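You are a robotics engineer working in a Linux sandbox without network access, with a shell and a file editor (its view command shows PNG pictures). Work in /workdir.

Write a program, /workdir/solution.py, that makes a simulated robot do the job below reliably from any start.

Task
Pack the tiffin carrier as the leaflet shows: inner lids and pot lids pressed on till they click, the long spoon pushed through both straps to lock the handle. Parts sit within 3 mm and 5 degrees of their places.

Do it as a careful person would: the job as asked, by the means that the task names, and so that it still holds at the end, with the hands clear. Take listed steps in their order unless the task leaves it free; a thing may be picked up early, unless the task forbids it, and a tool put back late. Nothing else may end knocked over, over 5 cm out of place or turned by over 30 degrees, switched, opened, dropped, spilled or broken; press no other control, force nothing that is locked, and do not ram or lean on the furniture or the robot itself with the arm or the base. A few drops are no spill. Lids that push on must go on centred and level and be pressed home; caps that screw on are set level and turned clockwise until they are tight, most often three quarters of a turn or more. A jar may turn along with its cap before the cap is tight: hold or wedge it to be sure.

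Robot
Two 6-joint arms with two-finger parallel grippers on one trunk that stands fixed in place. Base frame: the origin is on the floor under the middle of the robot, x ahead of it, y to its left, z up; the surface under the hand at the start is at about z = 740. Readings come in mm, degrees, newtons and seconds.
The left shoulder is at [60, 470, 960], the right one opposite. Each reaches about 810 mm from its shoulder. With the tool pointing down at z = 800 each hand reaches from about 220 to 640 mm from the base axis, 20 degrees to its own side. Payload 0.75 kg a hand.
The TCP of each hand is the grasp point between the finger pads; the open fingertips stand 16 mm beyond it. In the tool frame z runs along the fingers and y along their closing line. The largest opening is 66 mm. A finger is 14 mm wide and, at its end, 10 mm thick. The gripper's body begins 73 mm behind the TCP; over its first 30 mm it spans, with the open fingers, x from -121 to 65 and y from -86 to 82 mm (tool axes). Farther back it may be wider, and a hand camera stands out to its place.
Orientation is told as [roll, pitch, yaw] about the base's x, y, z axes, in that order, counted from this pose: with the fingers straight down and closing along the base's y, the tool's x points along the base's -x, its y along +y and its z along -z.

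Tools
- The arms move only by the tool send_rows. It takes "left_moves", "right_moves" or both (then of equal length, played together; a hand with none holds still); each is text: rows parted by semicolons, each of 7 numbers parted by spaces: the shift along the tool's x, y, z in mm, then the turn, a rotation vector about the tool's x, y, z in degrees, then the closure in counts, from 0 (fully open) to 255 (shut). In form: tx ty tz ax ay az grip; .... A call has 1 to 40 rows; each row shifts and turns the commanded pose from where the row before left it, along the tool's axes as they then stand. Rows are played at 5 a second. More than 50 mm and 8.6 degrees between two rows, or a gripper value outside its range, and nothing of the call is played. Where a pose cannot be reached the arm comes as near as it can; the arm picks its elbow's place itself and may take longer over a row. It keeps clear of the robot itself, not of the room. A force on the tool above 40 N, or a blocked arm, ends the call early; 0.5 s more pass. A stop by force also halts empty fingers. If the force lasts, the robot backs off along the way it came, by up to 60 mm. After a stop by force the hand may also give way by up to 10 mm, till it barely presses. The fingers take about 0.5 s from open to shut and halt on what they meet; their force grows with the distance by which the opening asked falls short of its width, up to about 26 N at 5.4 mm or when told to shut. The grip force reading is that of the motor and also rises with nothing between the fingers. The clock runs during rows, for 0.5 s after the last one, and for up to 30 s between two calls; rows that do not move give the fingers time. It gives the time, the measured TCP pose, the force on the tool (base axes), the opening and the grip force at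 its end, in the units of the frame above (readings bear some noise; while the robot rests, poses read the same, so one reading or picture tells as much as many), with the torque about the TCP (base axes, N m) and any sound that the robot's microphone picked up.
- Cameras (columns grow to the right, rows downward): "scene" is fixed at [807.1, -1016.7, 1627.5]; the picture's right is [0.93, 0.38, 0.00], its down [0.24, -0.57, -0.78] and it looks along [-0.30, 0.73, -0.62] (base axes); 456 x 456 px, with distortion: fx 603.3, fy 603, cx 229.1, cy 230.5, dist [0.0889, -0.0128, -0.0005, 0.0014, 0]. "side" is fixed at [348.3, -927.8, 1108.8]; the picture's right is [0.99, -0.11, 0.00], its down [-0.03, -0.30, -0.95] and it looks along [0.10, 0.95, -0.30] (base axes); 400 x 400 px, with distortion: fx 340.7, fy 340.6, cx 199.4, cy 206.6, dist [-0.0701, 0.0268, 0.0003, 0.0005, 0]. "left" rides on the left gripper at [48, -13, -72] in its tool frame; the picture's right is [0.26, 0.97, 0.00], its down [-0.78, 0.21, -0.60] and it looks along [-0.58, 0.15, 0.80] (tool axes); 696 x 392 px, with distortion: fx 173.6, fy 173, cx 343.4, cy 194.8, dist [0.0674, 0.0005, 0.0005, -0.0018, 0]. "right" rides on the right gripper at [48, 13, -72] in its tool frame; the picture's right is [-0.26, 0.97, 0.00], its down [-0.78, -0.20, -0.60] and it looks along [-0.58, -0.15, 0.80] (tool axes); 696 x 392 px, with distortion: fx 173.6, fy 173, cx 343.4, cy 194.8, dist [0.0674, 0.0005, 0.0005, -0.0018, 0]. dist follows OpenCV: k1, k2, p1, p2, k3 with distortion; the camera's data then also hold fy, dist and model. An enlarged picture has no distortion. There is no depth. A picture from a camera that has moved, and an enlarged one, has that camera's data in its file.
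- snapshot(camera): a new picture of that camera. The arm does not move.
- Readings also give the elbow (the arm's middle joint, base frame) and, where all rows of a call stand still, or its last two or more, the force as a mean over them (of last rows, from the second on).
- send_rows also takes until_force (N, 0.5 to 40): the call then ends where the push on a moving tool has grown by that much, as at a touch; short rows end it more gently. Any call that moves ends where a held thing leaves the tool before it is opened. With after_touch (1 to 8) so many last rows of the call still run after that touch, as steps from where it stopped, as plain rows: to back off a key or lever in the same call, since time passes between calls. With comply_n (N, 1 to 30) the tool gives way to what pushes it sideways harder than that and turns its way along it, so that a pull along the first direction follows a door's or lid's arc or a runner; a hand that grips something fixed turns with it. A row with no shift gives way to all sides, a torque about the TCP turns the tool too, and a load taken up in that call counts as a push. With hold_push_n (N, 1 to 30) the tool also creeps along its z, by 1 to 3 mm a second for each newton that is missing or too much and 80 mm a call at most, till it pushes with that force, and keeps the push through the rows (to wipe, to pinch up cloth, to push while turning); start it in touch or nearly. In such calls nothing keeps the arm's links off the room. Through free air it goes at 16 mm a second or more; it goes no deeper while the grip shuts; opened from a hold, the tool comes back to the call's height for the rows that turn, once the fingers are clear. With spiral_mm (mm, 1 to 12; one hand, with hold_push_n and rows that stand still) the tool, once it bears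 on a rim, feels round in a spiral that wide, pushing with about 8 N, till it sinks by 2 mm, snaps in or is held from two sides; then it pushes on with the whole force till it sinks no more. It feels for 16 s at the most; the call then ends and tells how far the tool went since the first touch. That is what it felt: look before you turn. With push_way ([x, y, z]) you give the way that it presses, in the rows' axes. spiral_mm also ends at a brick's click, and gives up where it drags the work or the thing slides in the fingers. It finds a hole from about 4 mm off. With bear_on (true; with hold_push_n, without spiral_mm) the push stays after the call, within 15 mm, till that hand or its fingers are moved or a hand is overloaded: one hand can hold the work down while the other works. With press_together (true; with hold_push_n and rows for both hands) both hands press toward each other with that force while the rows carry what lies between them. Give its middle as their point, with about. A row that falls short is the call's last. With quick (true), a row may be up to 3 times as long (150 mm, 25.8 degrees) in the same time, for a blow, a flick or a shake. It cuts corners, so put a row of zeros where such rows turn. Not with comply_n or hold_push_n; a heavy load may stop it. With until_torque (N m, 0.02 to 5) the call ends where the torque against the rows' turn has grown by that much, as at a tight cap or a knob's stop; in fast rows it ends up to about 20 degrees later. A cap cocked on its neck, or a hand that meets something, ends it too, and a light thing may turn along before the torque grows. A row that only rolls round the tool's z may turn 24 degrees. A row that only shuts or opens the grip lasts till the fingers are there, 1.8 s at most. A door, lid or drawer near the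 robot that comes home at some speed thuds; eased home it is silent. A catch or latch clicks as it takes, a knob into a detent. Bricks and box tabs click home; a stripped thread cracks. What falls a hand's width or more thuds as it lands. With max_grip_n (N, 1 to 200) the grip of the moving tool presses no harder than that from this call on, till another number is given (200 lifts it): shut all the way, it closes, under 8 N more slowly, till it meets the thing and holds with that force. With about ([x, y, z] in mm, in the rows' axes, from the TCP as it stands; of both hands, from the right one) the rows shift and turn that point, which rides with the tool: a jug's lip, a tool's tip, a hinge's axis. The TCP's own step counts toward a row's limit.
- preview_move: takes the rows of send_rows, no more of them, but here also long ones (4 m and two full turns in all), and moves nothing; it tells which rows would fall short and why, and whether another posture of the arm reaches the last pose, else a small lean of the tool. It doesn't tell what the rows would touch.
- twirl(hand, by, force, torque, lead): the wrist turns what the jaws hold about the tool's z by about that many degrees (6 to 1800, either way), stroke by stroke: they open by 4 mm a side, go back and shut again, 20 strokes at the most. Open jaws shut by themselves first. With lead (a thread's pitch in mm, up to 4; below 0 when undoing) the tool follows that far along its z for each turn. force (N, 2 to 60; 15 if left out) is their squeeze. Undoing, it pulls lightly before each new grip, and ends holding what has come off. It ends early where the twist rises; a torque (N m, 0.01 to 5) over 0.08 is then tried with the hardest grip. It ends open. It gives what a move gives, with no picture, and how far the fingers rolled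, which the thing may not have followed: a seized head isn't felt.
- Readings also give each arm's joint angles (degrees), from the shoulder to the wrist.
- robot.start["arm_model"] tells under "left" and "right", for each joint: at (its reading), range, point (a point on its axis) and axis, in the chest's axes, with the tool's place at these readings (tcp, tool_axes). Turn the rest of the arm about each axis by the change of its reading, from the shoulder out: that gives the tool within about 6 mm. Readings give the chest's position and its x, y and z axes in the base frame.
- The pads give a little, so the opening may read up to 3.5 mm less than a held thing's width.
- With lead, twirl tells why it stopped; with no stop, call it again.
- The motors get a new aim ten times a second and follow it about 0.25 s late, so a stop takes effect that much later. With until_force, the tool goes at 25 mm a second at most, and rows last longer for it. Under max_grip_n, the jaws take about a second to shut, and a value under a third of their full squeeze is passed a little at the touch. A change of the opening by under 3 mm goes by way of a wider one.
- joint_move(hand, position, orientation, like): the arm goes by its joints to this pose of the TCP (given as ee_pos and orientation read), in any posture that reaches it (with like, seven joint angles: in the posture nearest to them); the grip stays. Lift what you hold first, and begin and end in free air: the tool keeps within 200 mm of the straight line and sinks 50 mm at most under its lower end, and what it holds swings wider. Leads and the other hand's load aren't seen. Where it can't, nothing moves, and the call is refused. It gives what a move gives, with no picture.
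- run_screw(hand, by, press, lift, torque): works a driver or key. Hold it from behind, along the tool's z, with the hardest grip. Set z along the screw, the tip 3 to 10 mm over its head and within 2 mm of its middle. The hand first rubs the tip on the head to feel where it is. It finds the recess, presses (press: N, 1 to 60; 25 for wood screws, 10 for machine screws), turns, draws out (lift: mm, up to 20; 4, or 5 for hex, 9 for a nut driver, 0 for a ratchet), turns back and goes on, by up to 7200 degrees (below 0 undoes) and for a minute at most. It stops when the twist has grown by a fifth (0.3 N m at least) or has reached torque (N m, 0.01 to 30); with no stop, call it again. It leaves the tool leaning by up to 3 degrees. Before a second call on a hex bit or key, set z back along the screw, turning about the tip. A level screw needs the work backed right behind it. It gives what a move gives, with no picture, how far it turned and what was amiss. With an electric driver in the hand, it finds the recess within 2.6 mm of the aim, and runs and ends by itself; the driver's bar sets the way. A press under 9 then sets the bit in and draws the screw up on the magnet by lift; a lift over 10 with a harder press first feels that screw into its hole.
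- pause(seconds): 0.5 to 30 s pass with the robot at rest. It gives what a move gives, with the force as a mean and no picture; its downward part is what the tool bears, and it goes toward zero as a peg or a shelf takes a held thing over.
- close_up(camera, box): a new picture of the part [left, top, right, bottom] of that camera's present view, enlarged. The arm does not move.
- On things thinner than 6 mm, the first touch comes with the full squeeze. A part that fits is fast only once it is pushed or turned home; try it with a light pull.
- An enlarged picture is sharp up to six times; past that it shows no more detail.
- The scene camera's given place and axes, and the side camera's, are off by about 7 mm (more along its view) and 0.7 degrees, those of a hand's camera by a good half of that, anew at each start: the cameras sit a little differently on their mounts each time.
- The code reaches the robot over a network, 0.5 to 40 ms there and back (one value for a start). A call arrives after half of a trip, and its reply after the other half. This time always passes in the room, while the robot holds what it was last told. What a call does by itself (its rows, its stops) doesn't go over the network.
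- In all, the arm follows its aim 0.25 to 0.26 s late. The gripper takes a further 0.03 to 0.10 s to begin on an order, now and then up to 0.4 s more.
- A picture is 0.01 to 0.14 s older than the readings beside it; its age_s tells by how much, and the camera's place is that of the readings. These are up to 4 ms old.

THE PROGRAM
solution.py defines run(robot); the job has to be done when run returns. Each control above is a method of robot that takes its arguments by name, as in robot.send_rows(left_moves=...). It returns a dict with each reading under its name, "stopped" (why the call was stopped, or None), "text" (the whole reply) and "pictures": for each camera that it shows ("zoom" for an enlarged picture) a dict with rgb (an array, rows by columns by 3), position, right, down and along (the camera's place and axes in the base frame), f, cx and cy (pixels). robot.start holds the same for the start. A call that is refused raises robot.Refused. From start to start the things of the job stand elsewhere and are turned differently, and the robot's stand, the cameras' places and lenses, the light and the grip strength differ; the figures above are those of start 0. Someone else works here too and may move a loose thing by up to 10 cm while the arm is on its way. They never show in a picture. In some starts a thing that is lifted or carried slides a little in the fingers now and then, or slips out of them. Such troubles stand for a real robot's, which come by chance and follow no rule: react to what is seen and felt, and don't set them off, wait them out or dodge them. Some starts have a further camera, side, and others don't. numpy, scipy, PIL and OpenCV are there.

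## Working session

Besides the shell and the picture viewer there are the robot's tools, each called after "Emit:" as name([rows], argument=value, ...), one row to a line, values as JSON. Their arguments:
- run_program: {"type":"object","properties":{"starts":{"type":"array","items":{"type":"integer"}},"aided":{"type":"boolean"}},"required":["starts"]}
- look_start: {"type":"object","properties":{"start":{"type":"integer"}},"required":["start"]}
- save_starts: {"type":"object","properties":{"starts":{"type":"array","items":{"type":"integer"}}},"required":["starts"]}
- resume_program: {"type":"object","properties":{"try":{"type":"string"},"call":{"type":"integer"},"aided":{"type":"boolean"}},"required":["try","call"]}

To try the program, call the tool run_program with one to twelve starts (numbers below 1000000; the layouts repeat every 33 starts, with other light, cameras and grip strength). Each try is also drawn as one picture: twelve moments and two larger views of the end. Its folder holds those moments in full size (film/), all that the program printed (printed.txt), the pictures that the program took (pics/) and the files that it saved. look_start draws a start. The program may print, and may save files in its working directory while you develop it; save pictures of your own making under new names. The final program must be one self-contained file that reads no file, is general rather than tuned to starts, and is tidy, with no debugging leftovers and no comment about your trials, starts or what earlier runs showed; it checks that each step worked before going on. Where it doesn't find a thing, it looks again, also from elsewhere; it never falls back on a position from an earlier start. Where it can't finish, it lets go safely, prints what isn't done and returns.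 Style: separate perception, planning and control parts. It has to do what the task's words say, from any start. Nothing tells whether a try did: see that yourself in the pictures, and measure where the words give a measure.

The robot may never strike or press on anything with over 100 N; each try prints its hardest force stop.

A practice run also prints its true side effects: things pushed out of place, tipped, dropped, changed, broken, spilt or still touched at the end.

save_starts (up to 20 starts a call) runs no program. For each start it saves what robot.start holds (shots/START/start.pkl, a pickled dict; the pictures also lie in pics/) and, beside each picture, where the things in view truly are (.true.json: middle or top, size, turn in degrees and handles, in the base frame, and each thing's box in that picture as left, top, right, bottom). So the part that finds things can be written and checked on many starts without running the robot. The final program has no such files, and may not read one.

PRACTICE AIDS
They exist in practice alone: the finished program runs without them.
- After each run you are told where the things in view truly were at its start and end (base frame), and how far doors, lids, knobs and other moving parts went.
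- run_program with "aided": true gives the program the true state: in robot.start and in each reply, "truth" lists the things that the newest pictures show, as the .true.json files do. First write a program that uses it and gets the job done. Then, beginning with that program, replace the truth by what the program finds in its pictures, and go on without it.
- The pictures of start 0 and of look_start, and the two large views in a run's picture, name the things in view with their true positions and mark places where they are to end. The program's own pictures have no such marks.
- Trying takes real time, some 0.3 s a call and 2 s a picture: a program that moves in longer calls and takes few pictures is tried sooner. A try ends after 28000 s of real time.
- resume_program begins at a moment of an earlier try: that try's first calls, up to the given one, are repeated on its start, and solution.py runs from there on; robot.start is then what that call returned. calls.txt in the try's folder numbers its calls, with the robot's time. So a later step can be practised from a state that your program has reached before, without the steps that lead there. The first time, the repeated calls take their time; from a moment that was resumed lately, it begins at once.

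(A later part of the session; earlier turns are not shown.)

```bash
cd /workdir; cat src/c_perception.py src/f_control.py
```

```text
# ======================================================================================
# Perception: models' edges fitted to the hand cameras' pictures
# ======================================================================================

def camera_pose(picture):
    u, _, v = np.linalg.svd(np.transpose([picture["right"], picture["down"], picture["along"]]))
    return pose(u @ v, picture["position"])


class Unknown:
    """Some numbers to be fitted: their present values and how far off zero they may be."""

    def __init__(self, spread):
        self.spread = np.array(spread, float)
        self.error = np.zeros(len(spread))


class ArmModel(Unknown):
    """Where a hand and its camera truly are, given the motors' readings.

    The errors are those of the joints' zeros, of the arm's foot and of the camera's mount.
    The tool is reckoned between the fingertips, which lie a little beside the wrist's axis.
    """
    BESIDE = shift(3.3, 0.7)

    def __init__(self, side, told_mount):
        super().__init__(np.r_[rad([0.7, 0.7, 0.7, 3, 3, 3]), [5, 5, 5], [4, 4, 4], rad([0.5, 0.5, 0.5])])
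        self.side, self.told_mount = side, told_mount

    def tool(self, q):
        return shift(*self.error[6:9]) @ forward(self.side, q + self.error[:6]) @ self.BESIDE

    def joints(self, T):
        return inverse(self.side, within_reach(self.side, shift(*-self.error[6:9]) @ T @ inv(self.BESIDE))) - self.error[:6]

    def mount(self):
        return shift(*self.error[9:12]) @ inv(self.BESIDE) @ self.told_mount @ twist(np.r_[0, 0, 0, self.error[12:]])

    def joints_in(self, picture):
        return inverse(self.side, camera_pose(picture) @ inv(self.told_mount))


class View:
    """An undistorted picture from a hand's camera."""

    def __init__(self, picture, model, opening):
        self.model, self.opening, self.hand = model, opening, finger_hulls(round(opening))
        self.q = model.joints_in(picture)
        self.read(picture)

    def read(self, picture):
        self.f, self.middle = picture["f"], np.array([picture["cx"], picture["cy"]])
        lab = cv2.cvtColor(np.asarray(picture["rgb"], np.float32) / 255, cv2.COLOR_RGB2Lab)
        self.lab = cv2.GaussianBlur(lab, (0, 0), 0.6)
        self.size = np.array(lab.shape[1::-1])

    def tool(self):
        return self.model.tool(self.q)

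    def mount(self):
        return self.model.mount()

    def camera(self):
        return self.tool() @ self.mount()

    def limbs(self):
        """The corners of the convex parts of the arm that took the picture."""
        tool_pose, side = self.tool(), self.model.side
        knuckles = np.array([wrist_of(tool_pose), elbow_of(side, self.q), SHOULDER[side]])[:, None] + box(*[[-35, 35]] * 3)
        return [*(apply(tool_pose, hull.corners) for hull in (*self.hand, *body_hulls(side))),
                *(np.r_[a, b] for a, b in zip(knuckles[:-1], knuckles[1:]))]

    def pixels(self, points):
        """Pixels of points given in the camera's axes."""
        return points[..., :2] / np.maximum(points[..., 2:], 1) * self.f + self.middle

    def colours(self, pixels):
        return cv2.remap(self.lab, pixels.astype(np.float32), None, cv2.INTER_LINEAR, borderMode=cv2.BORDER_REPLICATE)

    def free(self):
        """A mask of the picture without the fingers."""
        mask = np.ones(self.lab.shape[:2], np.uint8)
        for hull in self.hand:
            corners = apply(inv(self.mount()), hull.corners)
            points = np.linspace(corners[:, None], corners[None], 8).reshape(-1, 3)
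            cv2.fillConvexPoly(mask, cv2.convexHull(self.pixels(points[points[:, 2] > 5]).astype(np.int32)), 0)
        return mask

    def shows(self, points, others=(), own=()):
        """Which points (camera's axes) are in the picture, and not behind the hand or a (shape, pose) body."""
        pixels = self.pixels(points)
        shown = (points[:, 2] > 15) & ((pixels > 3) & (pixels < self.size - 4)).all(1)
        blockers = [(shape.hulls, inv(T), 1.2, 6) for shape, T in others] + [(shape.hulls, inv(T), -0.8, 6) for shape, T in own]
        for hulls, from_camera, swell, short in [(self.hand, self.mount(), 1.0, 0), *blockers]:
            for hull in hulls:
                shown[shown] = ~hull.hides(from_camera[:3, 3], apply(from_camera, points[shown]), swell, short)
        return shown


class Watch(View):
    """A picture from afar of the hand that took the first of some views; their arms hide things in it.

    Its model is how far off its camera is for that hand.
    """

    def __init__(self, picture, camera, views, doubt=1.0):
        self.model = Unknown(doubt * np.r_[5, 5, 8, rad([0.3, 0.3, 0.3])])
        self.working = views[0].tool()
        self.told_mount = inv(self.working) @ camera
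        limbs = [Hull(apply(inv(self.working), corners)) for view in views for corners in view.limbs()]
        self.hand = [limb for limb in limbs if limb.distance(self.told_mount[:3, 3]) > 12]
        self.read(picture)

    def tool(self):
        return self.working

    def mount(self):
        return self.told_mount @ twist(self.model.error)

    def move(self, change):
        """Moves the camera along with what it was fitted to."""
        self.told_mount = inv(self.working) @ change @ self.working @ self.told_mount


class Target(Unknown):
    """A rigid group of (shape, pose) parts. With a parent, it rides on that target and starts in its axes."""

    def __init__(self, parts, start, spread, pivot=(0, 0, 0), parent=None):
        super().__init__(np.r_[spread[:3], rad(spread[3:])])
        self.parts, self.start, self.parent = parts, start, parent
        self.to_pivot, self.from_pivot = shift(*pivot), shift(*np.negative(pivot))
        self.seen = self.agreement = 0.0

    def pose(self):
        own = self.start @ self.to_pivot @ twist(self.error) @ self.from_pivot
        return self.parent.pose() @ own if self.parent else own

    def in_camera(self, view):
        return inv(view.camera()) @ self.pose()

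    def bodies(self, view):
        T = self.in_camera(view)
        return [(shape, T @ part) for shape, part in self.parts]

    def edges(self, view, others):
        """The edges that show past other bodies: points, tangents and outward ways in the camera's axes, and looks.

        Where an edge lies against another body it is left out.
        """
        own = self.bodies(view)
        parts = [silhouette(shape.edges, T) for shape, T in own]
        rows, owners = np.concatenate(parts), np.repeat(np.arange(len(own)), [len(part) for part in parts])
        shown = view.shows(rows[:, :3], others, own)
        for k, (shape, T) in enumerate([*own, *others]):
            for hull in shape.hulls:
                shown[shown] = (owners[shown] == k) | (np.abs(hull.distance(apply(inv(T), rows[shown, :3]))) > 2.0)
        return rows[shown]

    @property
    def support(self):
        return self.seen * self.agreement

    @property
    def found(self):
        return self.seen >= 20 and self.agreement > 0.6

    @property
    def absent(self):
        return self.seen >= 40 and self.agreement < 0.45


class Fingers(Target):
    """The fingertips, whose place in the picture tells how the camera sits on the hand."""

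    def __init__(self):
        super().__init__([], np.eye(4), np.zeros(6))

    def in_camera(self, view):
        return inv(view.mount())

    def edges(self, view, others):
        return silhouette(finger_edges(view.opening), self.in_camera(view))


def silhouette(edges, T):
    """Of a shape's edges, those that part a face seen from a face turned away, as the camera has them."""
    eye = inv(T)[:3, 3] - edges[:, :3]
    edges = edges[(edges[:, 3:6] * eye).sum(1) * (edges[:, 6:9] * eye).sum(1) < 0]
    one, other = edges[:, 3:6] @ T[:3, :3].T, edges[:, 6:9] @ T[:3, :3].T
    return np.c_[apply(T, edges[:, :3]), unit(np.cross(one, other)), unit(one + other), edges[:, 9]]


FINEST_MM, FINEST_PIXELS = 0.3, 0.5
OUTWARD_CHANGE = {DARK: [1, 0, 0], GREEN: [0, 1, 0], BLUE: [0, 0, 1]}


def edge_strengths(profiles, looks):
    """How much each place on the colour profiles looks like the edge that is sought there."""
    change = profiles[:, 8:-4] - profiles[:, 4:-8]
    strength = norm(change, axis=2)
    for look, way in OUTWARD_CHANGE.items():
        strength[looks == look] = change[looks == look] @ way
    light = cv2.blur(profiles[..., 0], (3, 1))
    sides = light[:, :-12], light[:, 12:]
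    bright = light[:, 6:-6] - 0.7 * np.maximum(*sides) - 0.3 * np.minimum(*sides)
    strength[looks == BEAD] = 1.5 * bright[looks == BEAD]
    return strength


class Match:
    """Where a target's edges may truly lie in a view, and how the unknowns would move them.

    Distances count in steps across the edge, each the finest that the picture and the models allow.
    """

    def __init__(self, view, target, others, unknowns, reach=None):
        edges = target.edges(view, others)
        across = np.cross(edges[:, 3:6], unit(edges[:, :3]))
        edges = edges[norm(across, axis=1) > 0.12]
        points, pixels = edges[:, :3], view.pixels(edges[:, :3])
        along = unit(view.pixels(points + 0.1 * edges[:, 3:6]) - pixels)
        normal = along[:, ::-1] * [-1, 1]
        normal *= np.sign((normal * (view.pixels(points + 0.1 * edges[:, 6:9]) - pixels)).sum(1, keepdims=True))
        gradient = np.c_[normal, -(normal * points[:, :2]).sum(1) / points[:, 2]] * view.f / points[:, 2:]
        step = np.maximum(FINEST_PIXELS, FINEST_MM * norm(gradient, axis=1))[:, None]
        self.rates = self.differentiate(view, target, unknowns, points, gradient / step)
        self.target, self.view, self.pixels, self.count = target, view, pixels, len(points)
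        if reach is None:
            spread = np.concatenate([unknown.spread for unknown in unknowns])
            reach = min(2.5 * norm(self.rates * spread, axis=1).max(initial=0) + 4, 90)
        offsets = np.arange(-int(reach) - 7, int(reach) + 8)
        self.offsets, self.strengths = np.zeros((2, self.count, 6))
        if self.count:
            lines = pixels[:, None] + offsets[:, None] * (step * normal)[:, None]
            profiles = sum(view.colours(lines + k * (step * along)[:, None]) for k in (-2.5, 0, 2.5)) / 3
            self.pick_peaks(edge_strengths(profiles, edges[:, 9]), offsets[7:-7])

    @staticmethod
    def differentiate(view, target, unknowns, points, gradient):
        back = inv(target.in_camera(view))
        columns = []
        for unknown in unknowns:
            for k, spread in enumerate(unknown.spread):
                if unknown in (target, target.parent, view.model):
                    unknown.error[k] += 1e-5
                    moved = apply(target.in_camera(view) @ back, points)
                    unknown.error[k] -= 1e-5
                    columns.append(((moved - points) * gradient).sum(1) / 1e-5)
                else:
                    columns.append(np.zeros(len(points)))
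        return np.transpose(columns)

    def pick_peaks(self, strength, offsets):
        before, here, after = strength[:, :-2], strength[:, 1:-1], strength[:, 2:]
        peaks = np.where((here > before) & (here >= after), np.maximum(here - 1.5, 0), 0)
        exact = offsets + 0.5 * (after - before) / np.maximum(2 * here - before - after, 1e-3)
        best = np.argsort(-peaks, axis=1)[:, :6]
        peaks = np.take_along_axis(peaks, best, 1)
        self.offsets, self.strengths = np.take_along_axis(exact, best, 1) * (peaks > 0), peaks / (peaks + 5)


def stack(matches):
    return [np.concatenate([getattr(m, name) for m in matches]) for name in ("rates", "offsets", "strengths")]


def scatter_search(rates, offsets, strengths, spread):
    """The change of the unknowns that lays most edges on peaks, by ever finer random trials."""
    random = np.random.default_rng(0)
    keep = random.permutation(len(rates))[:160]
    rates, offsets, strengths = (a[keep].astype(np.float32) for a in (rates * spread, offsets, strengths))
    stiffness = rates.T.astype(float) @ rates / len(rates)
    trials = 1.2 * random.normal(size=(1500, len(spread)))
    for width in np.geomspace(max(np.sqrt(np.trace(stiffness)) / 4, 1.5), 1.2, 4):
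        misses = (trials.astype(np.float32) @ rates.T)[..., None] - offsets
        score = (strengths / (1 + (misses / width)**2)).max(2).mean(1) - 0.004 * (trials**2).sum(1)
        best = trials[np.argsort(-score)[:25]]
        jitter = np.linalg.cholesky(inv(8 * stiffness / width**2 + 3 * np.eye(len(spread))))
        trials = np.r_[best, np.repeat(best, 16, axis=0) + random.normal(size=(400, len(spread))) @ jitter.T]
    return best[0] * spread


def pull_to_peaks(rates, offsets, strengths, spread, error, widths):
    """The change of the unknowns that draws the edges onto the peaks near them, and its covariance."""
    rates, change = rates * spread, np.zeros(len(spread))
    for width in widths:
        misses = offsets - (rates @ change)[:, None]
        pulls = strengths**2 * np.exp(-0.5 * (misses / width)**2)
        pulls /= (pulls.sum(1, keepdims=True) + 0.08) * max(width, 3.0)**2
        stiffness = rates.T @ (rates * pulls.sum(1)[:, None]) + np.eye(len(spread))
        change += np.linalg.solve(stiffness, rates.T @ (pulls * misses).sum(1) - change - error / (spread + 1e-9))
    return change * spread, inv(stiffness) * np.outer(spread, spread)


def fit(views, targets, others=(), unknowns=None, widths=(3, 2, 1.5), search=True):
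    """Fits the targets (or other unknowns) to the views; `others` are targets that only hide things.

    Each target is told how many edge points were `seen` and what share of them found `agreement`.
    """
    unknowns = unknowns or targets

    def match(chosen, free, reach):
        matches = []
        for view in views:
            bodies = [(owner, body) for owner in [*targets, *others] for body in owner.bodies(view)]
            matches += [Match(view, target, [body for owner, body in bodies if owner is not target], free, reach)
                        for target in chosen]
        return matches

    for unknown in unknowns if search else ():
        rates, offsets, strengths = stack(match([unknown] if unknown in targets else targets, [unknown], None))
        if len(rates) > 8:
            unknown.error += scatter_search(rates, offsets, strengths, unknown.spread)
    for width in widths:
        matches = match(targets, unknowns, 2.5 * width + 3)
        spread, error = (np.concatenate([getattr(u, name) for u in unknowns]) for name in ("spread", "error"))
        change, covariance = pull_to_peaks(*stack(matches), spread, error, [width] * 6)
        ends = np.cumsum([len(unknown.spread) for unknown in unknowns])[:-1]
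        for unknown, part, doubt in zip(unknowns, np.split(change, ends), np.split(np.sqrt(np.diag(covariance)), ends)):
            unknown.error, unknown.doubt = unknown.error + part, doubt
    for target in targets:
        rates, offsets, strengths = stack([m for m in matches if m.target is target])
        near = np.abs(offsets - (rates @ change)[:, None]) < 2.0
        target.seen, target.agreement = len(rates), (near & (strengths > 0.25)).any(1).sum() / max(len(rates), 1)
    return matches


# ======================================================================================
# Control: one arm
# ======================================================================================

class Mishap(Exception):
    """Something did not go as planned."""


class NoWay(Mishap):
    """No clear way was found, and nothing has moved."""


class Link:
    """The robot, with its newest readings and the sounds since they were last cleared."""

    def __init__(self, robot):
        self.robot, self.readings, self.sounds = robot, robot.start, ""

    def play(self, side, rows):
        try:
            self.readings = self.robot.send_rows(**{side + "_moves": ";".join(rows)})
        except self.robot.Refused as refusal:
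            raise Mishap(f"a move was refused ({refusal})")
        self.sounds += str(self.readings.get("heard") or "")
        return self.readings["stopped"]

    def picture(self, camera, place, points=None):
        """A picture from a camera that has a pose, enlarged on some points as far as they allow."""
        lens = self.robot.start["pictures"][camera]
        size = np.array(lens["rgb"].shape[1::-1])
        seen = apply(inv(place), np.zeros((0, 3)) if points is None else points)
        seen = seen[(seen[:, 2] > 20) & (np.abs(seen[:, :2]) < 0.45 * size / lens["f"] * seen[:, 2:]).all(1)]
        low, high = np.zeros(2), size
        if len(seen):
            matrix = np.array([[lens["f"], 0, lens["cx"]], [0, lens["fy"], lens["cy"]], [0, 0, 1]])
            pixels = cv2.projectPoints(seen, np.zeros(3), np.zeros(3), matrix, np.array(lens["dist"], float))[0][:, 0]
            margin = 6 + 14 * lens["f"] / np.median(seen[:, 2])
            half = size / 2 * np.clip(((np.ptp(pixels, axis=0) + margin) / size).max(), 1 / 6, 1)
            middle = np.clip((pixels.min(0) + pixels.max(0)) / 2, half, size - half)
            low, high = middle - half, middle + half
        return self.robot.close_up(camera=camera, box=[int(edge) for edge in (*low, *high)])["pictures"]["zoom"]

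    def tool(self, side):
        attitude = Rotation.from_euler("xyz", self.readings[side + "_orientation"], degrees=True).as_matrix()
        return pose(attitude @ DOWN[:3, :3], self.readings[side + "_ee_pos"])


def paced(keys, speed):
    """One pose a row along a path, at no more than `speed` mm a row, and slowly at its ends and corners."""
    poses = densify(keys, 1.0, rad(0.3))
    steps = np.diff(poses[:, :3, 3], axis=0)
    turns = np.arccos(np.clip((np.einsum("nij,nij->n", poses[1:, :3, :3], poses[:-1, :3, :3]) - 1) / 2, -1, 1))
    lengths = np.maximum(np.maximum(norm(steps, axis=1), 280 * turns), 1e-6)
    along = np.r_[0, np.cumsum(lengths)]
    limits = np.full(len(along), float(speed))
    limits[[0, -1]] = min(4, speed)
    real = np.nonzero(norm(steps, axis=1) > 0.05)[0]
    kinks = norm(np.diff(unit(steps[real]), axis=0), axis=1)
    limits[real[1:]] = np.clip(6 / (kinks + 1e-6), min(4, speed), speed)
    speeds = np.sqrt((limits**2 + 14 * np.abs(along[:, None] - along)).min(1))
    times = np.r_[0, np.cumsum(2 * lengths / (speeds[1:] + speeds[:-1]))]
    count = max(1, int(np.ceil(times[-1] - 0.01)))
    return poses[np.minimum(np.searchsorted(times, np.arange(1, count + 1) * times[-1] / count - 1e-9), len(times) - 1)]


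class Arm:
    """Moves one hand to true poses, making up for its soft joints' sag and play, and takes its pictures."""
    PLAY = rad([0.12, 0.78, 0.4, 0.13, 0.18, 0.13])
    STIFFNESS = deg([2000, 4500, 2300, 900, 1200, 300])

    def __init__(self, link, side):
        self.link, self.side = link, side
        self.model = ArmModel(side, inv(link.tool(side)) @ camera_pose(link.robot.start["pictures"][side]))
        self.command, self.sag, self.lead, self.closure = self.joints, np.zeros(6), np.zeros(6), 0
        self.aimed = self.joints

    @property
    def joints(self):
        return inverse(self.side, self.link.tool(self.side))

    @property
    def pose(self):
        return self.model.tool(self.joints)

    @property
    def width(self):
        return self.link.readings[self.side + "_grip_width"]

    def send(self, commands):
        poses = forward(self.side, np.array([self.command, *commands]))
        steps = [untwist(inv(A) @ B) for A, B in zip(poses[:-1], poses[1:])]
        rows = [" ".join(f"{v:.4f}" for v in (*step[:3], *deg(step[3:]))) + f" {self.closure}" for step in steps]
        for first in range(0, len(rows), 40):
            stopped = self.link.play(self.side, rows[first:first + 40])
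            if stopped:
                self.command = self.aimed = self.joints
                raise Mishap(stopped)
            self.command = commands[min(first + 40, len(rows)) - 1]

    def drive(self, path):
        """Runs through joint angles, leading each joint by its play in the way that it turns."""
        commands = []
        for q in path:
            change = q - self.aimed
            self.lead = self.lead + np.clip(np.abs(change) / rad(0.12), 0, 1) * (np.sign(change) * self.PLAY - self.lead)
            self.aimed = q
            commands.append(q + self.lead + self.sag)
        self.send(commands)

    def move(self, *poses, speed=32):
        """Moves through free air, and learns from where the hand ends how the joints sag."""
        self.aimed = begun = self.joints
        self.lead = np.clip(self.command - begun - self.sag, -self.PLAY, self.PLAY)
        self.sag = self.command - begun - self.lead
        self.drive(self.model.joints(paced([self.pose, *poses], speed)))
        turned = np.abs(self.joints - begun)
        gain = np.select([turned > rad(3), turned > rad(0.15)], [0.8, 0.4], 0.25)
        self.sag = self.sag + gain * (self.aimed - self.joints)

    def glide(self, goal, way, distances):
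        """Closes in on a pose by short moves, each of which mends the sideways error of the last."""
        for distance in distances:
            self.move(shift(*way * distance) @ goal, speed=4)

    def bear(self, goal, force=0.0):
        """Goes to a pose while in touch with something, and bears down on it with a force (N)."""
        q = self.model.joints(goal)
        aim = q - force * jacobian(self.side, q, goal[:3, 3])[2] / self.STIFFNESS
        size = separation(forward(self.side, aim), forward(self.side, self.aimed))[0]
        self.drive(np.linspace(self.aimed, aim, int(size / 2.5) + 2)[1:])

    def relax(self):
        """Stops pushing any way, so that the hand stays where it is when it lets go."""
        self.aimed, self.lead = self.joints, np.zeros(6)
        self.send([self.aimed + self.sag])

    def sink(self, goal, height):
        """Goes down to a pose from a height over it, unless the hand is held up; returns the height that is left."""
        for aim in np.arange(height, -6, -6):
            self.bear(shift(z=aim) @ goal)
            if self.pose[2, 3] - goal[2, 3] > aim + 5:
                break
        return self.pose[2, 3] - goal[2, 3]

    def grip(self, opening):
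        self.closure = int(round(np.interp(opening, [0, 10, 17, 33, 49, 66], [255, 220, 190, 128, 64, 0])))
        self.send([self.command])

    def snap(self, points=None):
        return self.link.picture(self.side, self.pose @ self.model.mount(), points)

    def look(self, points=None):
        return View(self.snap(points), self.model, max(self.width, 0))
```

```bash
cd /workdir; cat src/e_planning.py
```

```text
# ======================================================================================
# Planning
# ======================================================================================

JOINT_LOW = rad([-120, -95, 36, -120, 18, -163])
JOINT_HIGH = rad([120, 67, 165, 120, 118, 163])
AMPLE, ROUTE_ROOM = 14.0, 24.0
CRUISE, LOAD_CRUISE = BOARD_TOP + 58, BOARD_TOP + 6
UNREACHABLE, ROOMY_PICK, GOOD_PLAN, FINE_PLAN = -99.0, 8.0, 15.0, 23.0
BETWEEN_ARMS = np.array([350.0, 0.0, BOARD_TOP])


def joint_margin(side, poses):
    """How far inside their limits the joints stay, in degrees."""
    q = inverse(side, poses)
    return deg(np.minimum(q - JOINT_LOW, JOINT_HIGH - q)).min(-1)


def nearest_to_hulls(poses, cloud, hulls, limit):
    """For each pose of the hulls, the distance to the cloud, up to a limit."""
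    nearest = np.full(len(poses), limit)
    corners = np.concatenate([hull.corners for hull in hulls])
    low, high = corners.min(0) - limit, corners.max(0) + limit
    middles = poses[:, :3, :3] @ ((low + high) / 2) + poses[:, :3, 3]
    reach = norm(high - low) / 2
    cloud = cloud[((cloud > middles.min(0) - reach) & (cloud < middles.max(0) + reach)).all(1)]
    local = (cloud.astype(np.float32) - poses[:, None, :3, 3].astype(np.float32)) @ poses[:, :3, :3].astype(np.float32)
    which, index = np.nonzero(((local > low) & (local < high)).all(2))
    if len(which):
        np.minimum.at(nearest, which, np.min([hull.distance(local[which, index]) for hull in hulls], axis=0))
    return nearest


def least(poses, hulls, way=(0, 0, 1)):
    """For each pose of the hulls, their least coordinate along a way."""
    corners = np.concatenate([hull.corners for hull in hulls])
    return (np.array(way) @ poses[:, :3, :3] @ corners.T).min(1) + poses[:, :3, 3] @ way


def surroundings(board):
    """Points that fence off the leaflet behind the board, the basin beside it and the robot's stand."""
    length, depth = BOARD_HALF
    behind = box(span(-length - 40, length + 40, 14), [depth + 28], span(-10, 270, 14))
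    behind[:, 1] += 0.4 * (behind[:, 2] + 10)
    beside = box(span(-length - 160, -length - 25, 14), span(-depth, depth + 100, 14), [75])
    return np.r_[apply(board, np.r_[behind, beside]), box([110, 150], span(-600, 600, 20), [833])]


class Room:
    """Answers how much room a hand, and what it holds, has among the things."""

    def __init__(self, things, board, touched=None):
        self.cloud = np.concatenate([thing.cloud() for thing in things if thing is not touched] + [surroundings(board)])
        self.all = self.cloud if touched is None else np.concatenate([self.cloud, touched.cloud()])
        self.board, self.plan_view = board, cKDTree(self.cloud[:, :2])
        self.tall = self.cloud[self.cloud[:, 2] > BOARD_TOP + 80][::3]
        self.wall = max(board[1, 3] + BOARD_HALF[0] + 215, SHOULDER["left"][1] + 95)

    def over_ground(self, poses):
        """How high the fingertips are over the board, or beside it over the table."""
        on_board = (np.abs(apply(inv(self.board), poses[:, :3, 3])[:, :2]) < BOARD_HALF - 12).all(1)
        return least(poses, [jaws_hull(30)]) - np.where(on_board, BOARD_TOP, TABLE_TOP)

    def grounded(self, poses):
        """Tool poses, raised a little where the fingertips would otherwise be in the ground."""
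        return shifted(poses, np.clip(1 - self.over_ground(poses), 0, 12)[:, None, None] * UP)[:, 0]

    def for_hand(self, side, poses, opening, limit=AMPLE, slack=0.0):
        """Clearance at each pose; the fingers may touch the thing that is to be touched."""
        room = np.full(len(poses), UNREACHABLE)
        ok = joint_margin(side, poses) > -slack
        if ok.any():
            T, fingers, body = poses[ok], [jaws_hull(round(opening))], body_hulls(side)
            room[ok] = np.min([nearest_to_hulls(T, self.cloud, fingers, limit), nearest_to_hulls(T, self.all, body, limit),
                               least(T, body) - BOARD_TOP, 8 * self.over_ground(T),
                               least(T, body, (0, -1, 0)) + self.wall, self.for_forearm(side, T)], axis=0)
        return room

    def for_forearm(self, side, poses):
        wrist, elbow = wrist_of(poses)[:, None], elbow_of(side, inverse(side, poses))[:, None]
        f = np.clip(((self.tall - wrist) * (elbow - wrist)).sum(2) / FOREARM**2, 0, 1)
        nearest = norm(self.tall - wrist - f[..., None] * (elbow - wrist), axis=2).min(1)
        return np.minimum(nearest, self.wall - np.maximum(wrist, elbow)[:, 0, 1]) - 45

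    def for_thing(self, shape, poses, limit=AMPLE):
        return nearest_to_hulls(poses, self.cloud, shape.hulls, limit)

    def peril(self, shape, places):
        """How bad a thing's fall from some places would be: from high up, onto others or off the board."""
        gaps = self.plan_view.query(places[:, :2])[0] - shape.radius
        inside = (BOARD_HALF - np.abs(apply(inv(self.board), places)[:, :2])).min(1) - shape.radius / 2
        return np.minimum((places[:, 2] - BOARD_TOP) / 40, 3)**2 + 4 * np.clip(1 - np.minimum(gaps, inside) / 15, 0, 1)


def merit(side, room, poses):
    """Rates ways (last axis) by their least clearance and by how easy they are on the arm."""
    q = inverse(side, poses)
    strain = np.maximum(0, 62 - deg(q[..., 2])).max(-1) / 8 + np.maximum(0, 35 - deg(q[..., 4])).max(-1) / 8
    tightest = room.min(-1)
    ease = 6 * np.log(np.maximum(tightest, -1) + 1.3) + 3 * np.minimum(tightest + 1, 0)
    return np.where(tightest > -5, ease - strain - 0.4 * q[..., -1, 5]**2, UNREACHABLE)


BACK_OFF, LIFT = 80.0, 38.0
FROM_ABOVE = np.outer([LIFT, 20, 0], UP)
# How far beside its seat and how high over it a thing begins its way in.
ENTRIES = {"tier": (130, 30), "carrier lid": (130, 28), "inner lid": (130, 38), "pot": (115, 64), "pot lid": (115, 44),
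           "handle": (65, 42)}


def entry_ways(step, frame):
    """The ways of a thing to its seat, as shifts from the seat in the base frame.

    The spoon comes along the straps' line, the handle from any side, and all else across that line, and then down.
    """
    along, across = upright(frame)[:3, :2].T
    if step.kind == "spoon":
        return [np.outer([175, 130, 80, 40, 0], along)]
    aside, rise = ENTRIES[step.kind]
    rise = max(rise, 50 - step.seat[2, 3]) * UP
    sides = [across, -across] + [along, -along] * (step.kind == "handle")
    return [np.r_[np.outer([1, 0.8, 0.63, 0.48, 0.35, 0.23, 0.11, 0], aside * side) + rise, np.outer([0.6, 0.3, 0], rise)]
            for side in sides]


def shifted(poses, way):
    """Each pose moved by each shift of a way, or of a way of its own."""
    out = np.repeat(poses[:, None], np.shape(way)[-2], axis=1)
    out[..., :3, 3] += way
    return out


@dataclass
class Options:
    """A hand's poses for each turn of a thing, with their ratings and the ways that lead to them."""
    poses: np.ndarray
    ratings: np.ndarray
    ways: np.ndarray


def pick_options(room, side, lying_at, shape, grasp):
    """Options to take a thing from the table: in along the fingers or else from above, and out upwards."""
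    meant = lying_at @ shape.symmetries() @ grasp.pose
    grasped, above = room.grounded(meant), np.outer([55, LIFT, 20, 0], UP)
    along = -np.array([BACK_OFF, 45, 20, 0])[:, None] * grasped[:, None, :3, 2]
    poses = np.concatenate([shifted(grasped, above[:-1]), shifted(grasped, along)], axis=1)
    clearance = room.for_hand(side, poses.reshape(-1, 4, 4), grasp.open_to).reshape(poses.shape[:2])
    slanting, steep = (merit(side, clearance[:, way], poses[:, way]) for way in ([1, 2, 3, 4, 5, 6], [0, 1, 2, 6]))
    ratings = np.maximum(slanting, steep - 4) - 0.8 * (grasped - meant)[:, 2, 3]
    return Options(meant, ratings, np.where((steep - 4 > slanting)[:, None, None], above, along))


def place_options(room, side, seat, thing, hold, opening, ways):
    """Options to bring a thing to a seat, by a way that starts near it; the hold is the tool's pose in the thing's axes."""
    seated, starts = seat @ thing.shape.symmetries() @ hold, shifted(seat[None], [way[0] for way in ways])[0]
    distances = norm(starts[:, :3, 3] - thing.place, axis=1)
    drawbacks = (AMPLE - room.for_thing(thing.shape, starts)) / 2 + (distances - distances.min()) / 60
    ratings = []
    for way, drawback in zip(ways, drawbacks):
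        poses = shifted(seated, way)
        clearance = room.for_hand(side, poses.reshape(-1, 4, 4), opening).reshape(poses.shape[:2])
        ratings.append(merit(side, clearance, poses) - drawback)
    return Options(seated, np.max(ratings, axis=0), np.array(ways)[np.argmax(ratings, axis=0)])


@dataclass
class Plan:
    """Takes a thing to a seat with one hand; `pick` and `place` are the tool's poses."""
    rating: float = UNREACHABLE
    side: str = None
    grasp: Grasp = None
    pick: np.ndarray = None
    pick_way: np.ndarray = None
    place: np.ndarray = None
    place_way: np.ndarray = None


@dataclass
class Transfer:
    """Takes a thing to a spot on the board, or without one to its seat."""
    thing: Thing
    plan: Plan
    spot: np.ndarray = None


def best_plan(picks, places):
    """The best match of pick options, keyed by (side, grasp), with the options that `places` gives for these."""
    best = Plan()
    for (side, grasp), pick in picks.items():
        if pick.ratings.max() > UNREACHABLE / 2:
            place = places(side, grasp)
            swing = np.abs(inverse(side, pick.poses)[:, None, 5] - inverse(side, place.poses)[None, :, 5])
            weaker, stronger = (f(pick.ratings[:, None], place.ratings) for f in (np.minimum, np.maximum))
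            total = np.where(weaker > UNREACHABLE / 2, 1.2 * weaker + 0.8 * stronger - grasp.cost - 0.5 * swing, UNREACHABLE)
            i, j = np.unravel_index(total.argmax(), total.shape)
            if total[i, j] > best.rating:
                best = Plan(total[i, j], side, grasp, pick.poses[i], pick.ways[i], place.poses[j], place.ways[j])
    return best


class Planner:
    """Plans the transfers of one thing among the others as they lie; a (side, grasp) that was `tried` is rated lower."""

    def __init__(self, things, board, thing, tried=()):
        self.others, self.board, self.thing = [other for other in things if other is not thing], board, thing
        self.room, self.tried = Room(things, board, thing), tried
        self.holds = list(itertools.product(SHOULDER, thing.shape.grasps))

    def picks(self, lying_at):
        thing = replace(self.thing, pose=lying_at)
        room = Room(self.others + [thing], self.board, thing)
        return {(side, grasp): pick_options(room, side, lying_at, thing.shape, grasp) for side, grasp in self.holds}

    def picks_in_carrier(self, ways):
        return {(side, grasp): place_options(self.room, side, self.thing.pose, self.thing, grasp.pose,
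                                             grasp.free_at + 3, ways) for side, grasp in self.holds}

    def places(self, seat, ways):
        @lru_cache(maxsize=None)
        def options(side, grasp):
            found = place_options(self.room, side, seat, self.thing, grasp.pose, grasp.free_at, ways)
            return replace(found, ratings=found.ratings - 2 * self.tried.count((side, grasp)))
        return options

    def free_spots(self, near, count, apart=55):
        """Poses on the board with room around them, spread out and close to a place."""
        half = BOARD_HALF - self.thing.shape.radius - 10
        spots = apply(self.board, box(span(-half[0], half[0], 10), span(-half[1], half[1], 10), [0]))
        clutter = cKDTree(np.concatenate([other.cloud()[:, :2] for other in self.others]))
        gaps = clutter.query(spots[:, :2])[0] - self.thing.shape.radius
        for other in self.others:
            gaps[norm((spots - other.place)[:, :2], axis=1) < other.shape.cloud[:, 1].max()] = 0
        worth, chosen = np.where(gaps > 12, 3 * np.minimum(gaps, 25) - norm(spots - near, axis=1), -np.inf), []
        while len(chosen) < count and np.isfinite(worth.max()):
            chosen.append(spots[worth.argmax()])
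            worth[norm(spots - chosen[-1], axis=1) < apart] = -np.inf
        lift = max(0, -self.thing.shape.cloud[:, 2].min())
        return [shift(*spot + lift * UP) @ turn("z", yaw_of(self.thing.pose)) for spot in chosen]

    def relay(self, later, onward):
        """The best stop on the board, rated by the worse of the two transfers.

        `later` is the planner for the second transfer, and `onward` gives its place options.
        """
        picks, best = self.picks(self.thing.pose), Transfer(self.thing, Plan())
        for spot in self.free_spots(BETWEEN_ARMS, 12, 28) + self.free_spots(called(self.others, "frame").place, 8):
            first = best_plan(picks, self.places(spot, [FROM_ABOVE]))
            if first.rating > best.plan.rating:
                first.rating = min(first.rating, best_plan(later.picks(spot), onward).rating)
                best = max(best, Transfer(self.thing, first, spot), key=lambda transfer: transfer.plan.rating)
            if best.plan.rating > FINE_PLAN:
                break
        return best

    def safe_spots(self, side, grasp, hand, near):
        """Transfers of the held thing to the spoon's rest and to free spots near a place, the best first."""
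        rests = [other.pose @ T @ SPOON_ON_REST for other in self.others for T in other.shape.symmetries()
                 if (self.thing.kind, other.kind) == ("spoon", "rest")]
        here = {(side, grasp): Options(hand[None], np.zeros(1), [None])}
        for spots in (rests, self.free_spots(near, 4), self.free_spots(self.thing.place, 16)):
            transfers = [Transfer(self.thing, best_plan(here, self.places(spot, [FROM_ABOVE])), spot) for spot in spots]
            yield from sorted((t for t in transfers if t.plan.side), key=lambda t: -t.plan.rating)[:3]


def seat_of(step, things):
    """A step's seat. A lid goes where its vessel is; all else halves the stray of the tier that it goes into."""
    frame, seat = called(things, "frame").pose, step.seat.copy()
    packed = {thing.name: thing for thing in things if thing.packed}
    if step.closes in packed and not packed[step.closes].closed:
        seat[:2, 3] = apply(inv(frame), packed[step.closes].place)[:2]
    elif step.into in packed:
        seat[:2, 3] += 0.5 * apply(inv(frame), packed[step.into].place)[:2]
    return frame @ seat


def thing_for(step, things):
    """Of like things, the one nearest to the frame goes first."""
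    fitting = [thing for thing in things if not thing.packed and thing.name in (step.name, step.kind)]
    return min(fitting, key=lambda thing: norm(thing.place - called(things, "frame").place), default=None)


def to_seat(planner, step, things):
    return planner.places(seat_of(step, things), entry_ways(step, called(things, "frame").pose))


def stages(things, steps):
    """Each step with its thing, and with all things as they will stand when its turn comes."""
    for step in steps:
        thing = thing_for(step, things)
        if thing is not None:
            yield step, thing, things
            things = [replace(other, pose=seat_of(step, things), packed=True) if other is thing else other for other in things]


def clearing(things, board, steps):
    """The transfer to a free spot of a thing that the growing stack would put out of reach, if there is one.

    A poor transfer is put off while the thing will be easier to take at a later stage.
    """
    def ease(thing, among):
        return max(pick.ratings.max() for pick in Planner(among, board, thing).picks(thing.pose).values())

    ahead = list(stages(things, steps))
    for k, (step, thing, then) in enumerate(ahead):
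        if k and norm((thing.place - called(things, "frame").place)[:2]) < 260 and ease(thing, then) < ROOMY_PICK:
            later = Planner(then, board, thing)
            onward = to_seat(later, step, then)
            transfer = Planner(things, board, thing).relay(later, onward)
            if transfer.plan.rating > GOOD_PLAN:
                return transfer
            if (transfer.plan.rating > best_plan(later.picks(thing.pose), onward).rating + 4
                    and all(ease(thing, among) < ease(thing, things) + 1 for _, _, among in ahead[1:k])):
                return transfer
    return None


def transfer_for(step, thing, things, board, tried):
    """The next transfer of a step's thing: to its seat, or to a spot from which it gets there more safely."""
    planner = Planner(things, board, thing, tried)
    onward = to_seat(planner, step, things)
    if thing.packed:
        return Transfer(thing, best_plan(planner.picks_in_carrier(entry_ways(step, called(things, "frame").pose)), onward))
    direct = Transfer(thing, best_plan(planner.picks(thing.pose), onward))
    if direct.plan.rating < GOOD_PLAN:
        relay = planner.relay(planner, onward)
        if relay.plan.rating > direct.plan.rating + 4:
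            return relay
    return direct


class Router:
    """Finds a clear way between two tool poses by growing two trees of moves towards each other.

    An empty hand moves by its joints. A `load` (a shape and its pose in the tool's axes) is kept
    level: the hand only shifts and turns about the vertical, and keeps it low over free board where it can.
    """

    def __init__(self, room, side, A, B, opening, load=None):
        self.room, self.side, self.opening, self.load = room, side, opening, load
        self.random, self.slack = np.random.default_rng(0), 2 - min(joint_margin(side, A), 0)
        if load is None:
            self.scale = np.array([500, 500, 400, 200, 200, 100.0])
            self.ends = inverse(side, np.array([A, B])) * self.scale
            self.low, self.high = JOINT_LOW * self.scale, JOINT_HIGH * self.scale
        else:
            x, y, z, w = Rotation.from_matrix(B[:3, :3] @ A[:3, :3].T).as_quat()
            change = inverse(side, B) - inverse(side, A)
            expected = change[0] - change[5] - 0.5 * change[3]
            swing = expected + wrap(2 * np.arctan2(z, w) - expected)
            self.attitudes = A, turn("z", -swing) @ B
            self.ends = np.array([[*A[:3, 3], 0, 0], [*B[:3, 3], 120 * swing, 30]])
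            self.low = self.ends.min(0) - [150, 150, 0, 120, 0]
            self.low[2] = A[2, 3] - least((A @ load[1])[None], load[0].hulls)[0] + LOAD_CRUISE + ROUTE_ROOM
            self.high = self.ends.max(0) + [100, 150, 150, 120, 0]
        self.end_rooms, self.wanted = self.clearances(self.poses(self.ends)), ROUTE_ROOM

    def poses(self, states):
        if self.load is None:
            return forward(self.side, states / self.scale)
        T = turn("z", states[:, 3] / 120) @ blend(*self.attitudes, states[:, 4] / 30)
        T[:, :3, 3] = states[:, :3]
        return T

    def clearances(self, poses):
        """For each pose, the hand's room, the room of its load, and the height to spare."""
        room = self.room.for_hand(self.side, poses, self.opening, ROUTE_ROOM, self.slack)
        if self.load is None:
            return np.c_[room, poses[:, 2, 3] - CRUISE]
        shape, carried = self.load[0], poses @ self.load[1]
        return np.c_[room, self.room.for_thing(shape, carried, ROUTE_ROOM), least(carried, shape.hulls) - LOAD_CRUISE]

    def stretch(self, a, b):
        """The states from a towards b, as far as they are clear, and whether they reach b.

        Near an end of the route, each clearance may be as small as it is there.
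        """
        states = np.linspace(a, b, int(norm(b - a) / 16) + 2)
        away = norm(states[:, None] - self.ends, axis=2)[..., None]
        growth = np.maximum(0.12, (self.wanted - self.end_rooms) / 130) * self.wanted / ROUTE_ROOM
        needed = np.minimum(self.wanted, (self.end_rooms + growth * away).min(1)) - 2
        for i in range(1, len(states), 10):
            blocked = (self.clearances(self.poses(states[i:i + 10])) < needed[i:i + 10]).any(1)
            if blocked.any():
                return states[:i + blocked.argmax()], False
        return states, True

    def search(self):
        trees = [[[end]] for end in self.ends]
        for attempt in range(400):
            near = self.ends[0] + self.random.random() * (self.ends[1] - self.ends[0])
            aim = near + self.random.normal(size=len(near)) * min(60 + 4 * attempt, 250)
            aim = self.ends[1] if attempt == 0 else np.clip(aim, self.low, self.high)
            branches = {}
            for k in (attempt % 2, 1 - attempt % 2):
                branch = min(trees[k], key=lambda path: norm(path[-1] - aim))
                states, arrived = self.stretch(branch[-1], aim)
                aim = states[-1] if arrived else states[max(len(states) - 2, 0)]
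                branches[k] = branch + [aim]
                trees[k].append(branches[k])
            if arrived:
                return branches[0] + branches[1][::-1][1:]
        return None

    @staticmethod
    def sampled(path):
        return np.concatenate([path[:1], *(np.linspace(a, b, int(norm(b - a) / 10) + 2)[1:] for a, b in zip(path[:-1], path[1:]))])

    def cost(self, path):
        states = self.sampled(path)
        weights = np.ones(len(states))
        if self.load is not None:
            weights += self.room.peril(self.load[0], (self.poses(states) @ self.load[1])[:, :3, 3])
        return norm(np.diff(states, axis=0), axis=1) @ (weights[1:] + weights[:-1]) / 2 + 6 * len(path)

    def detour(self, a, b):
        """A random way from a to b: straight, or for a load often with a corner, which is often a low one."""
        if self.load is None or self.random.random() < 0.25:
            return [a, b]
        corner = a + self.random.uniform(0, 1) * (b - a) + self.random.normal(size=5) * self.random.uniform(0, 70) * [1, 1, 0.5, 0.3, 0]
        corner[2] = self.low[2] if self.random.random() < 0.5 else max(corner[2], self.low[2])
        return [a, corner, b]

    def improve(self, path):
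        """Replaces random stretches of a path by cheaper ones."""
        cost = self.cost(path)
        for _ in range(40 if self.load is None else 500):
            along = np.r_[0, np.cumsum(norm(np.diff(path, axis=0), axis=1) + 1e-6)]
            cut = np.sort(np.clip(self.random.uniform(-0.2, 1.2, 2), 0, 1)) * along[-1]
            way = self.detour(*(np.array([np.interp(s, along, c) for c in np.transpose(path)]) for s in cut))
            other = [p for p, s in zip(path, along) if s < cut[0]] + way + [p for p, s in zip(path, along) if s > cut[1]]
            other_cost = self.cost(other)
            if other_cost < cost - 1 and all(self.stretch(a, b)[1] for a, b in zip(way[:-1], way[1:])):
                path, cost = other, other_cost
        return path

    def route(self):
        """The tool's poses along the way, with its corners rounded, or None if there is none."""
        if self.end_rooms[:, 0].min() <= UNREACHABLE:
            return None
        path = self.search()
        if path is None:
            self.wanted = ROUTE_ROOM / 2
            path = self.search()
        if path is None:
            return None
        states = self.sampled(self.improve(path))
        for _ in range(2):
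            states[1:-1] = (states[:-2] + 2 * states[1:-1] + states[2:]) / 4
        return self.poses(states[1:])
```

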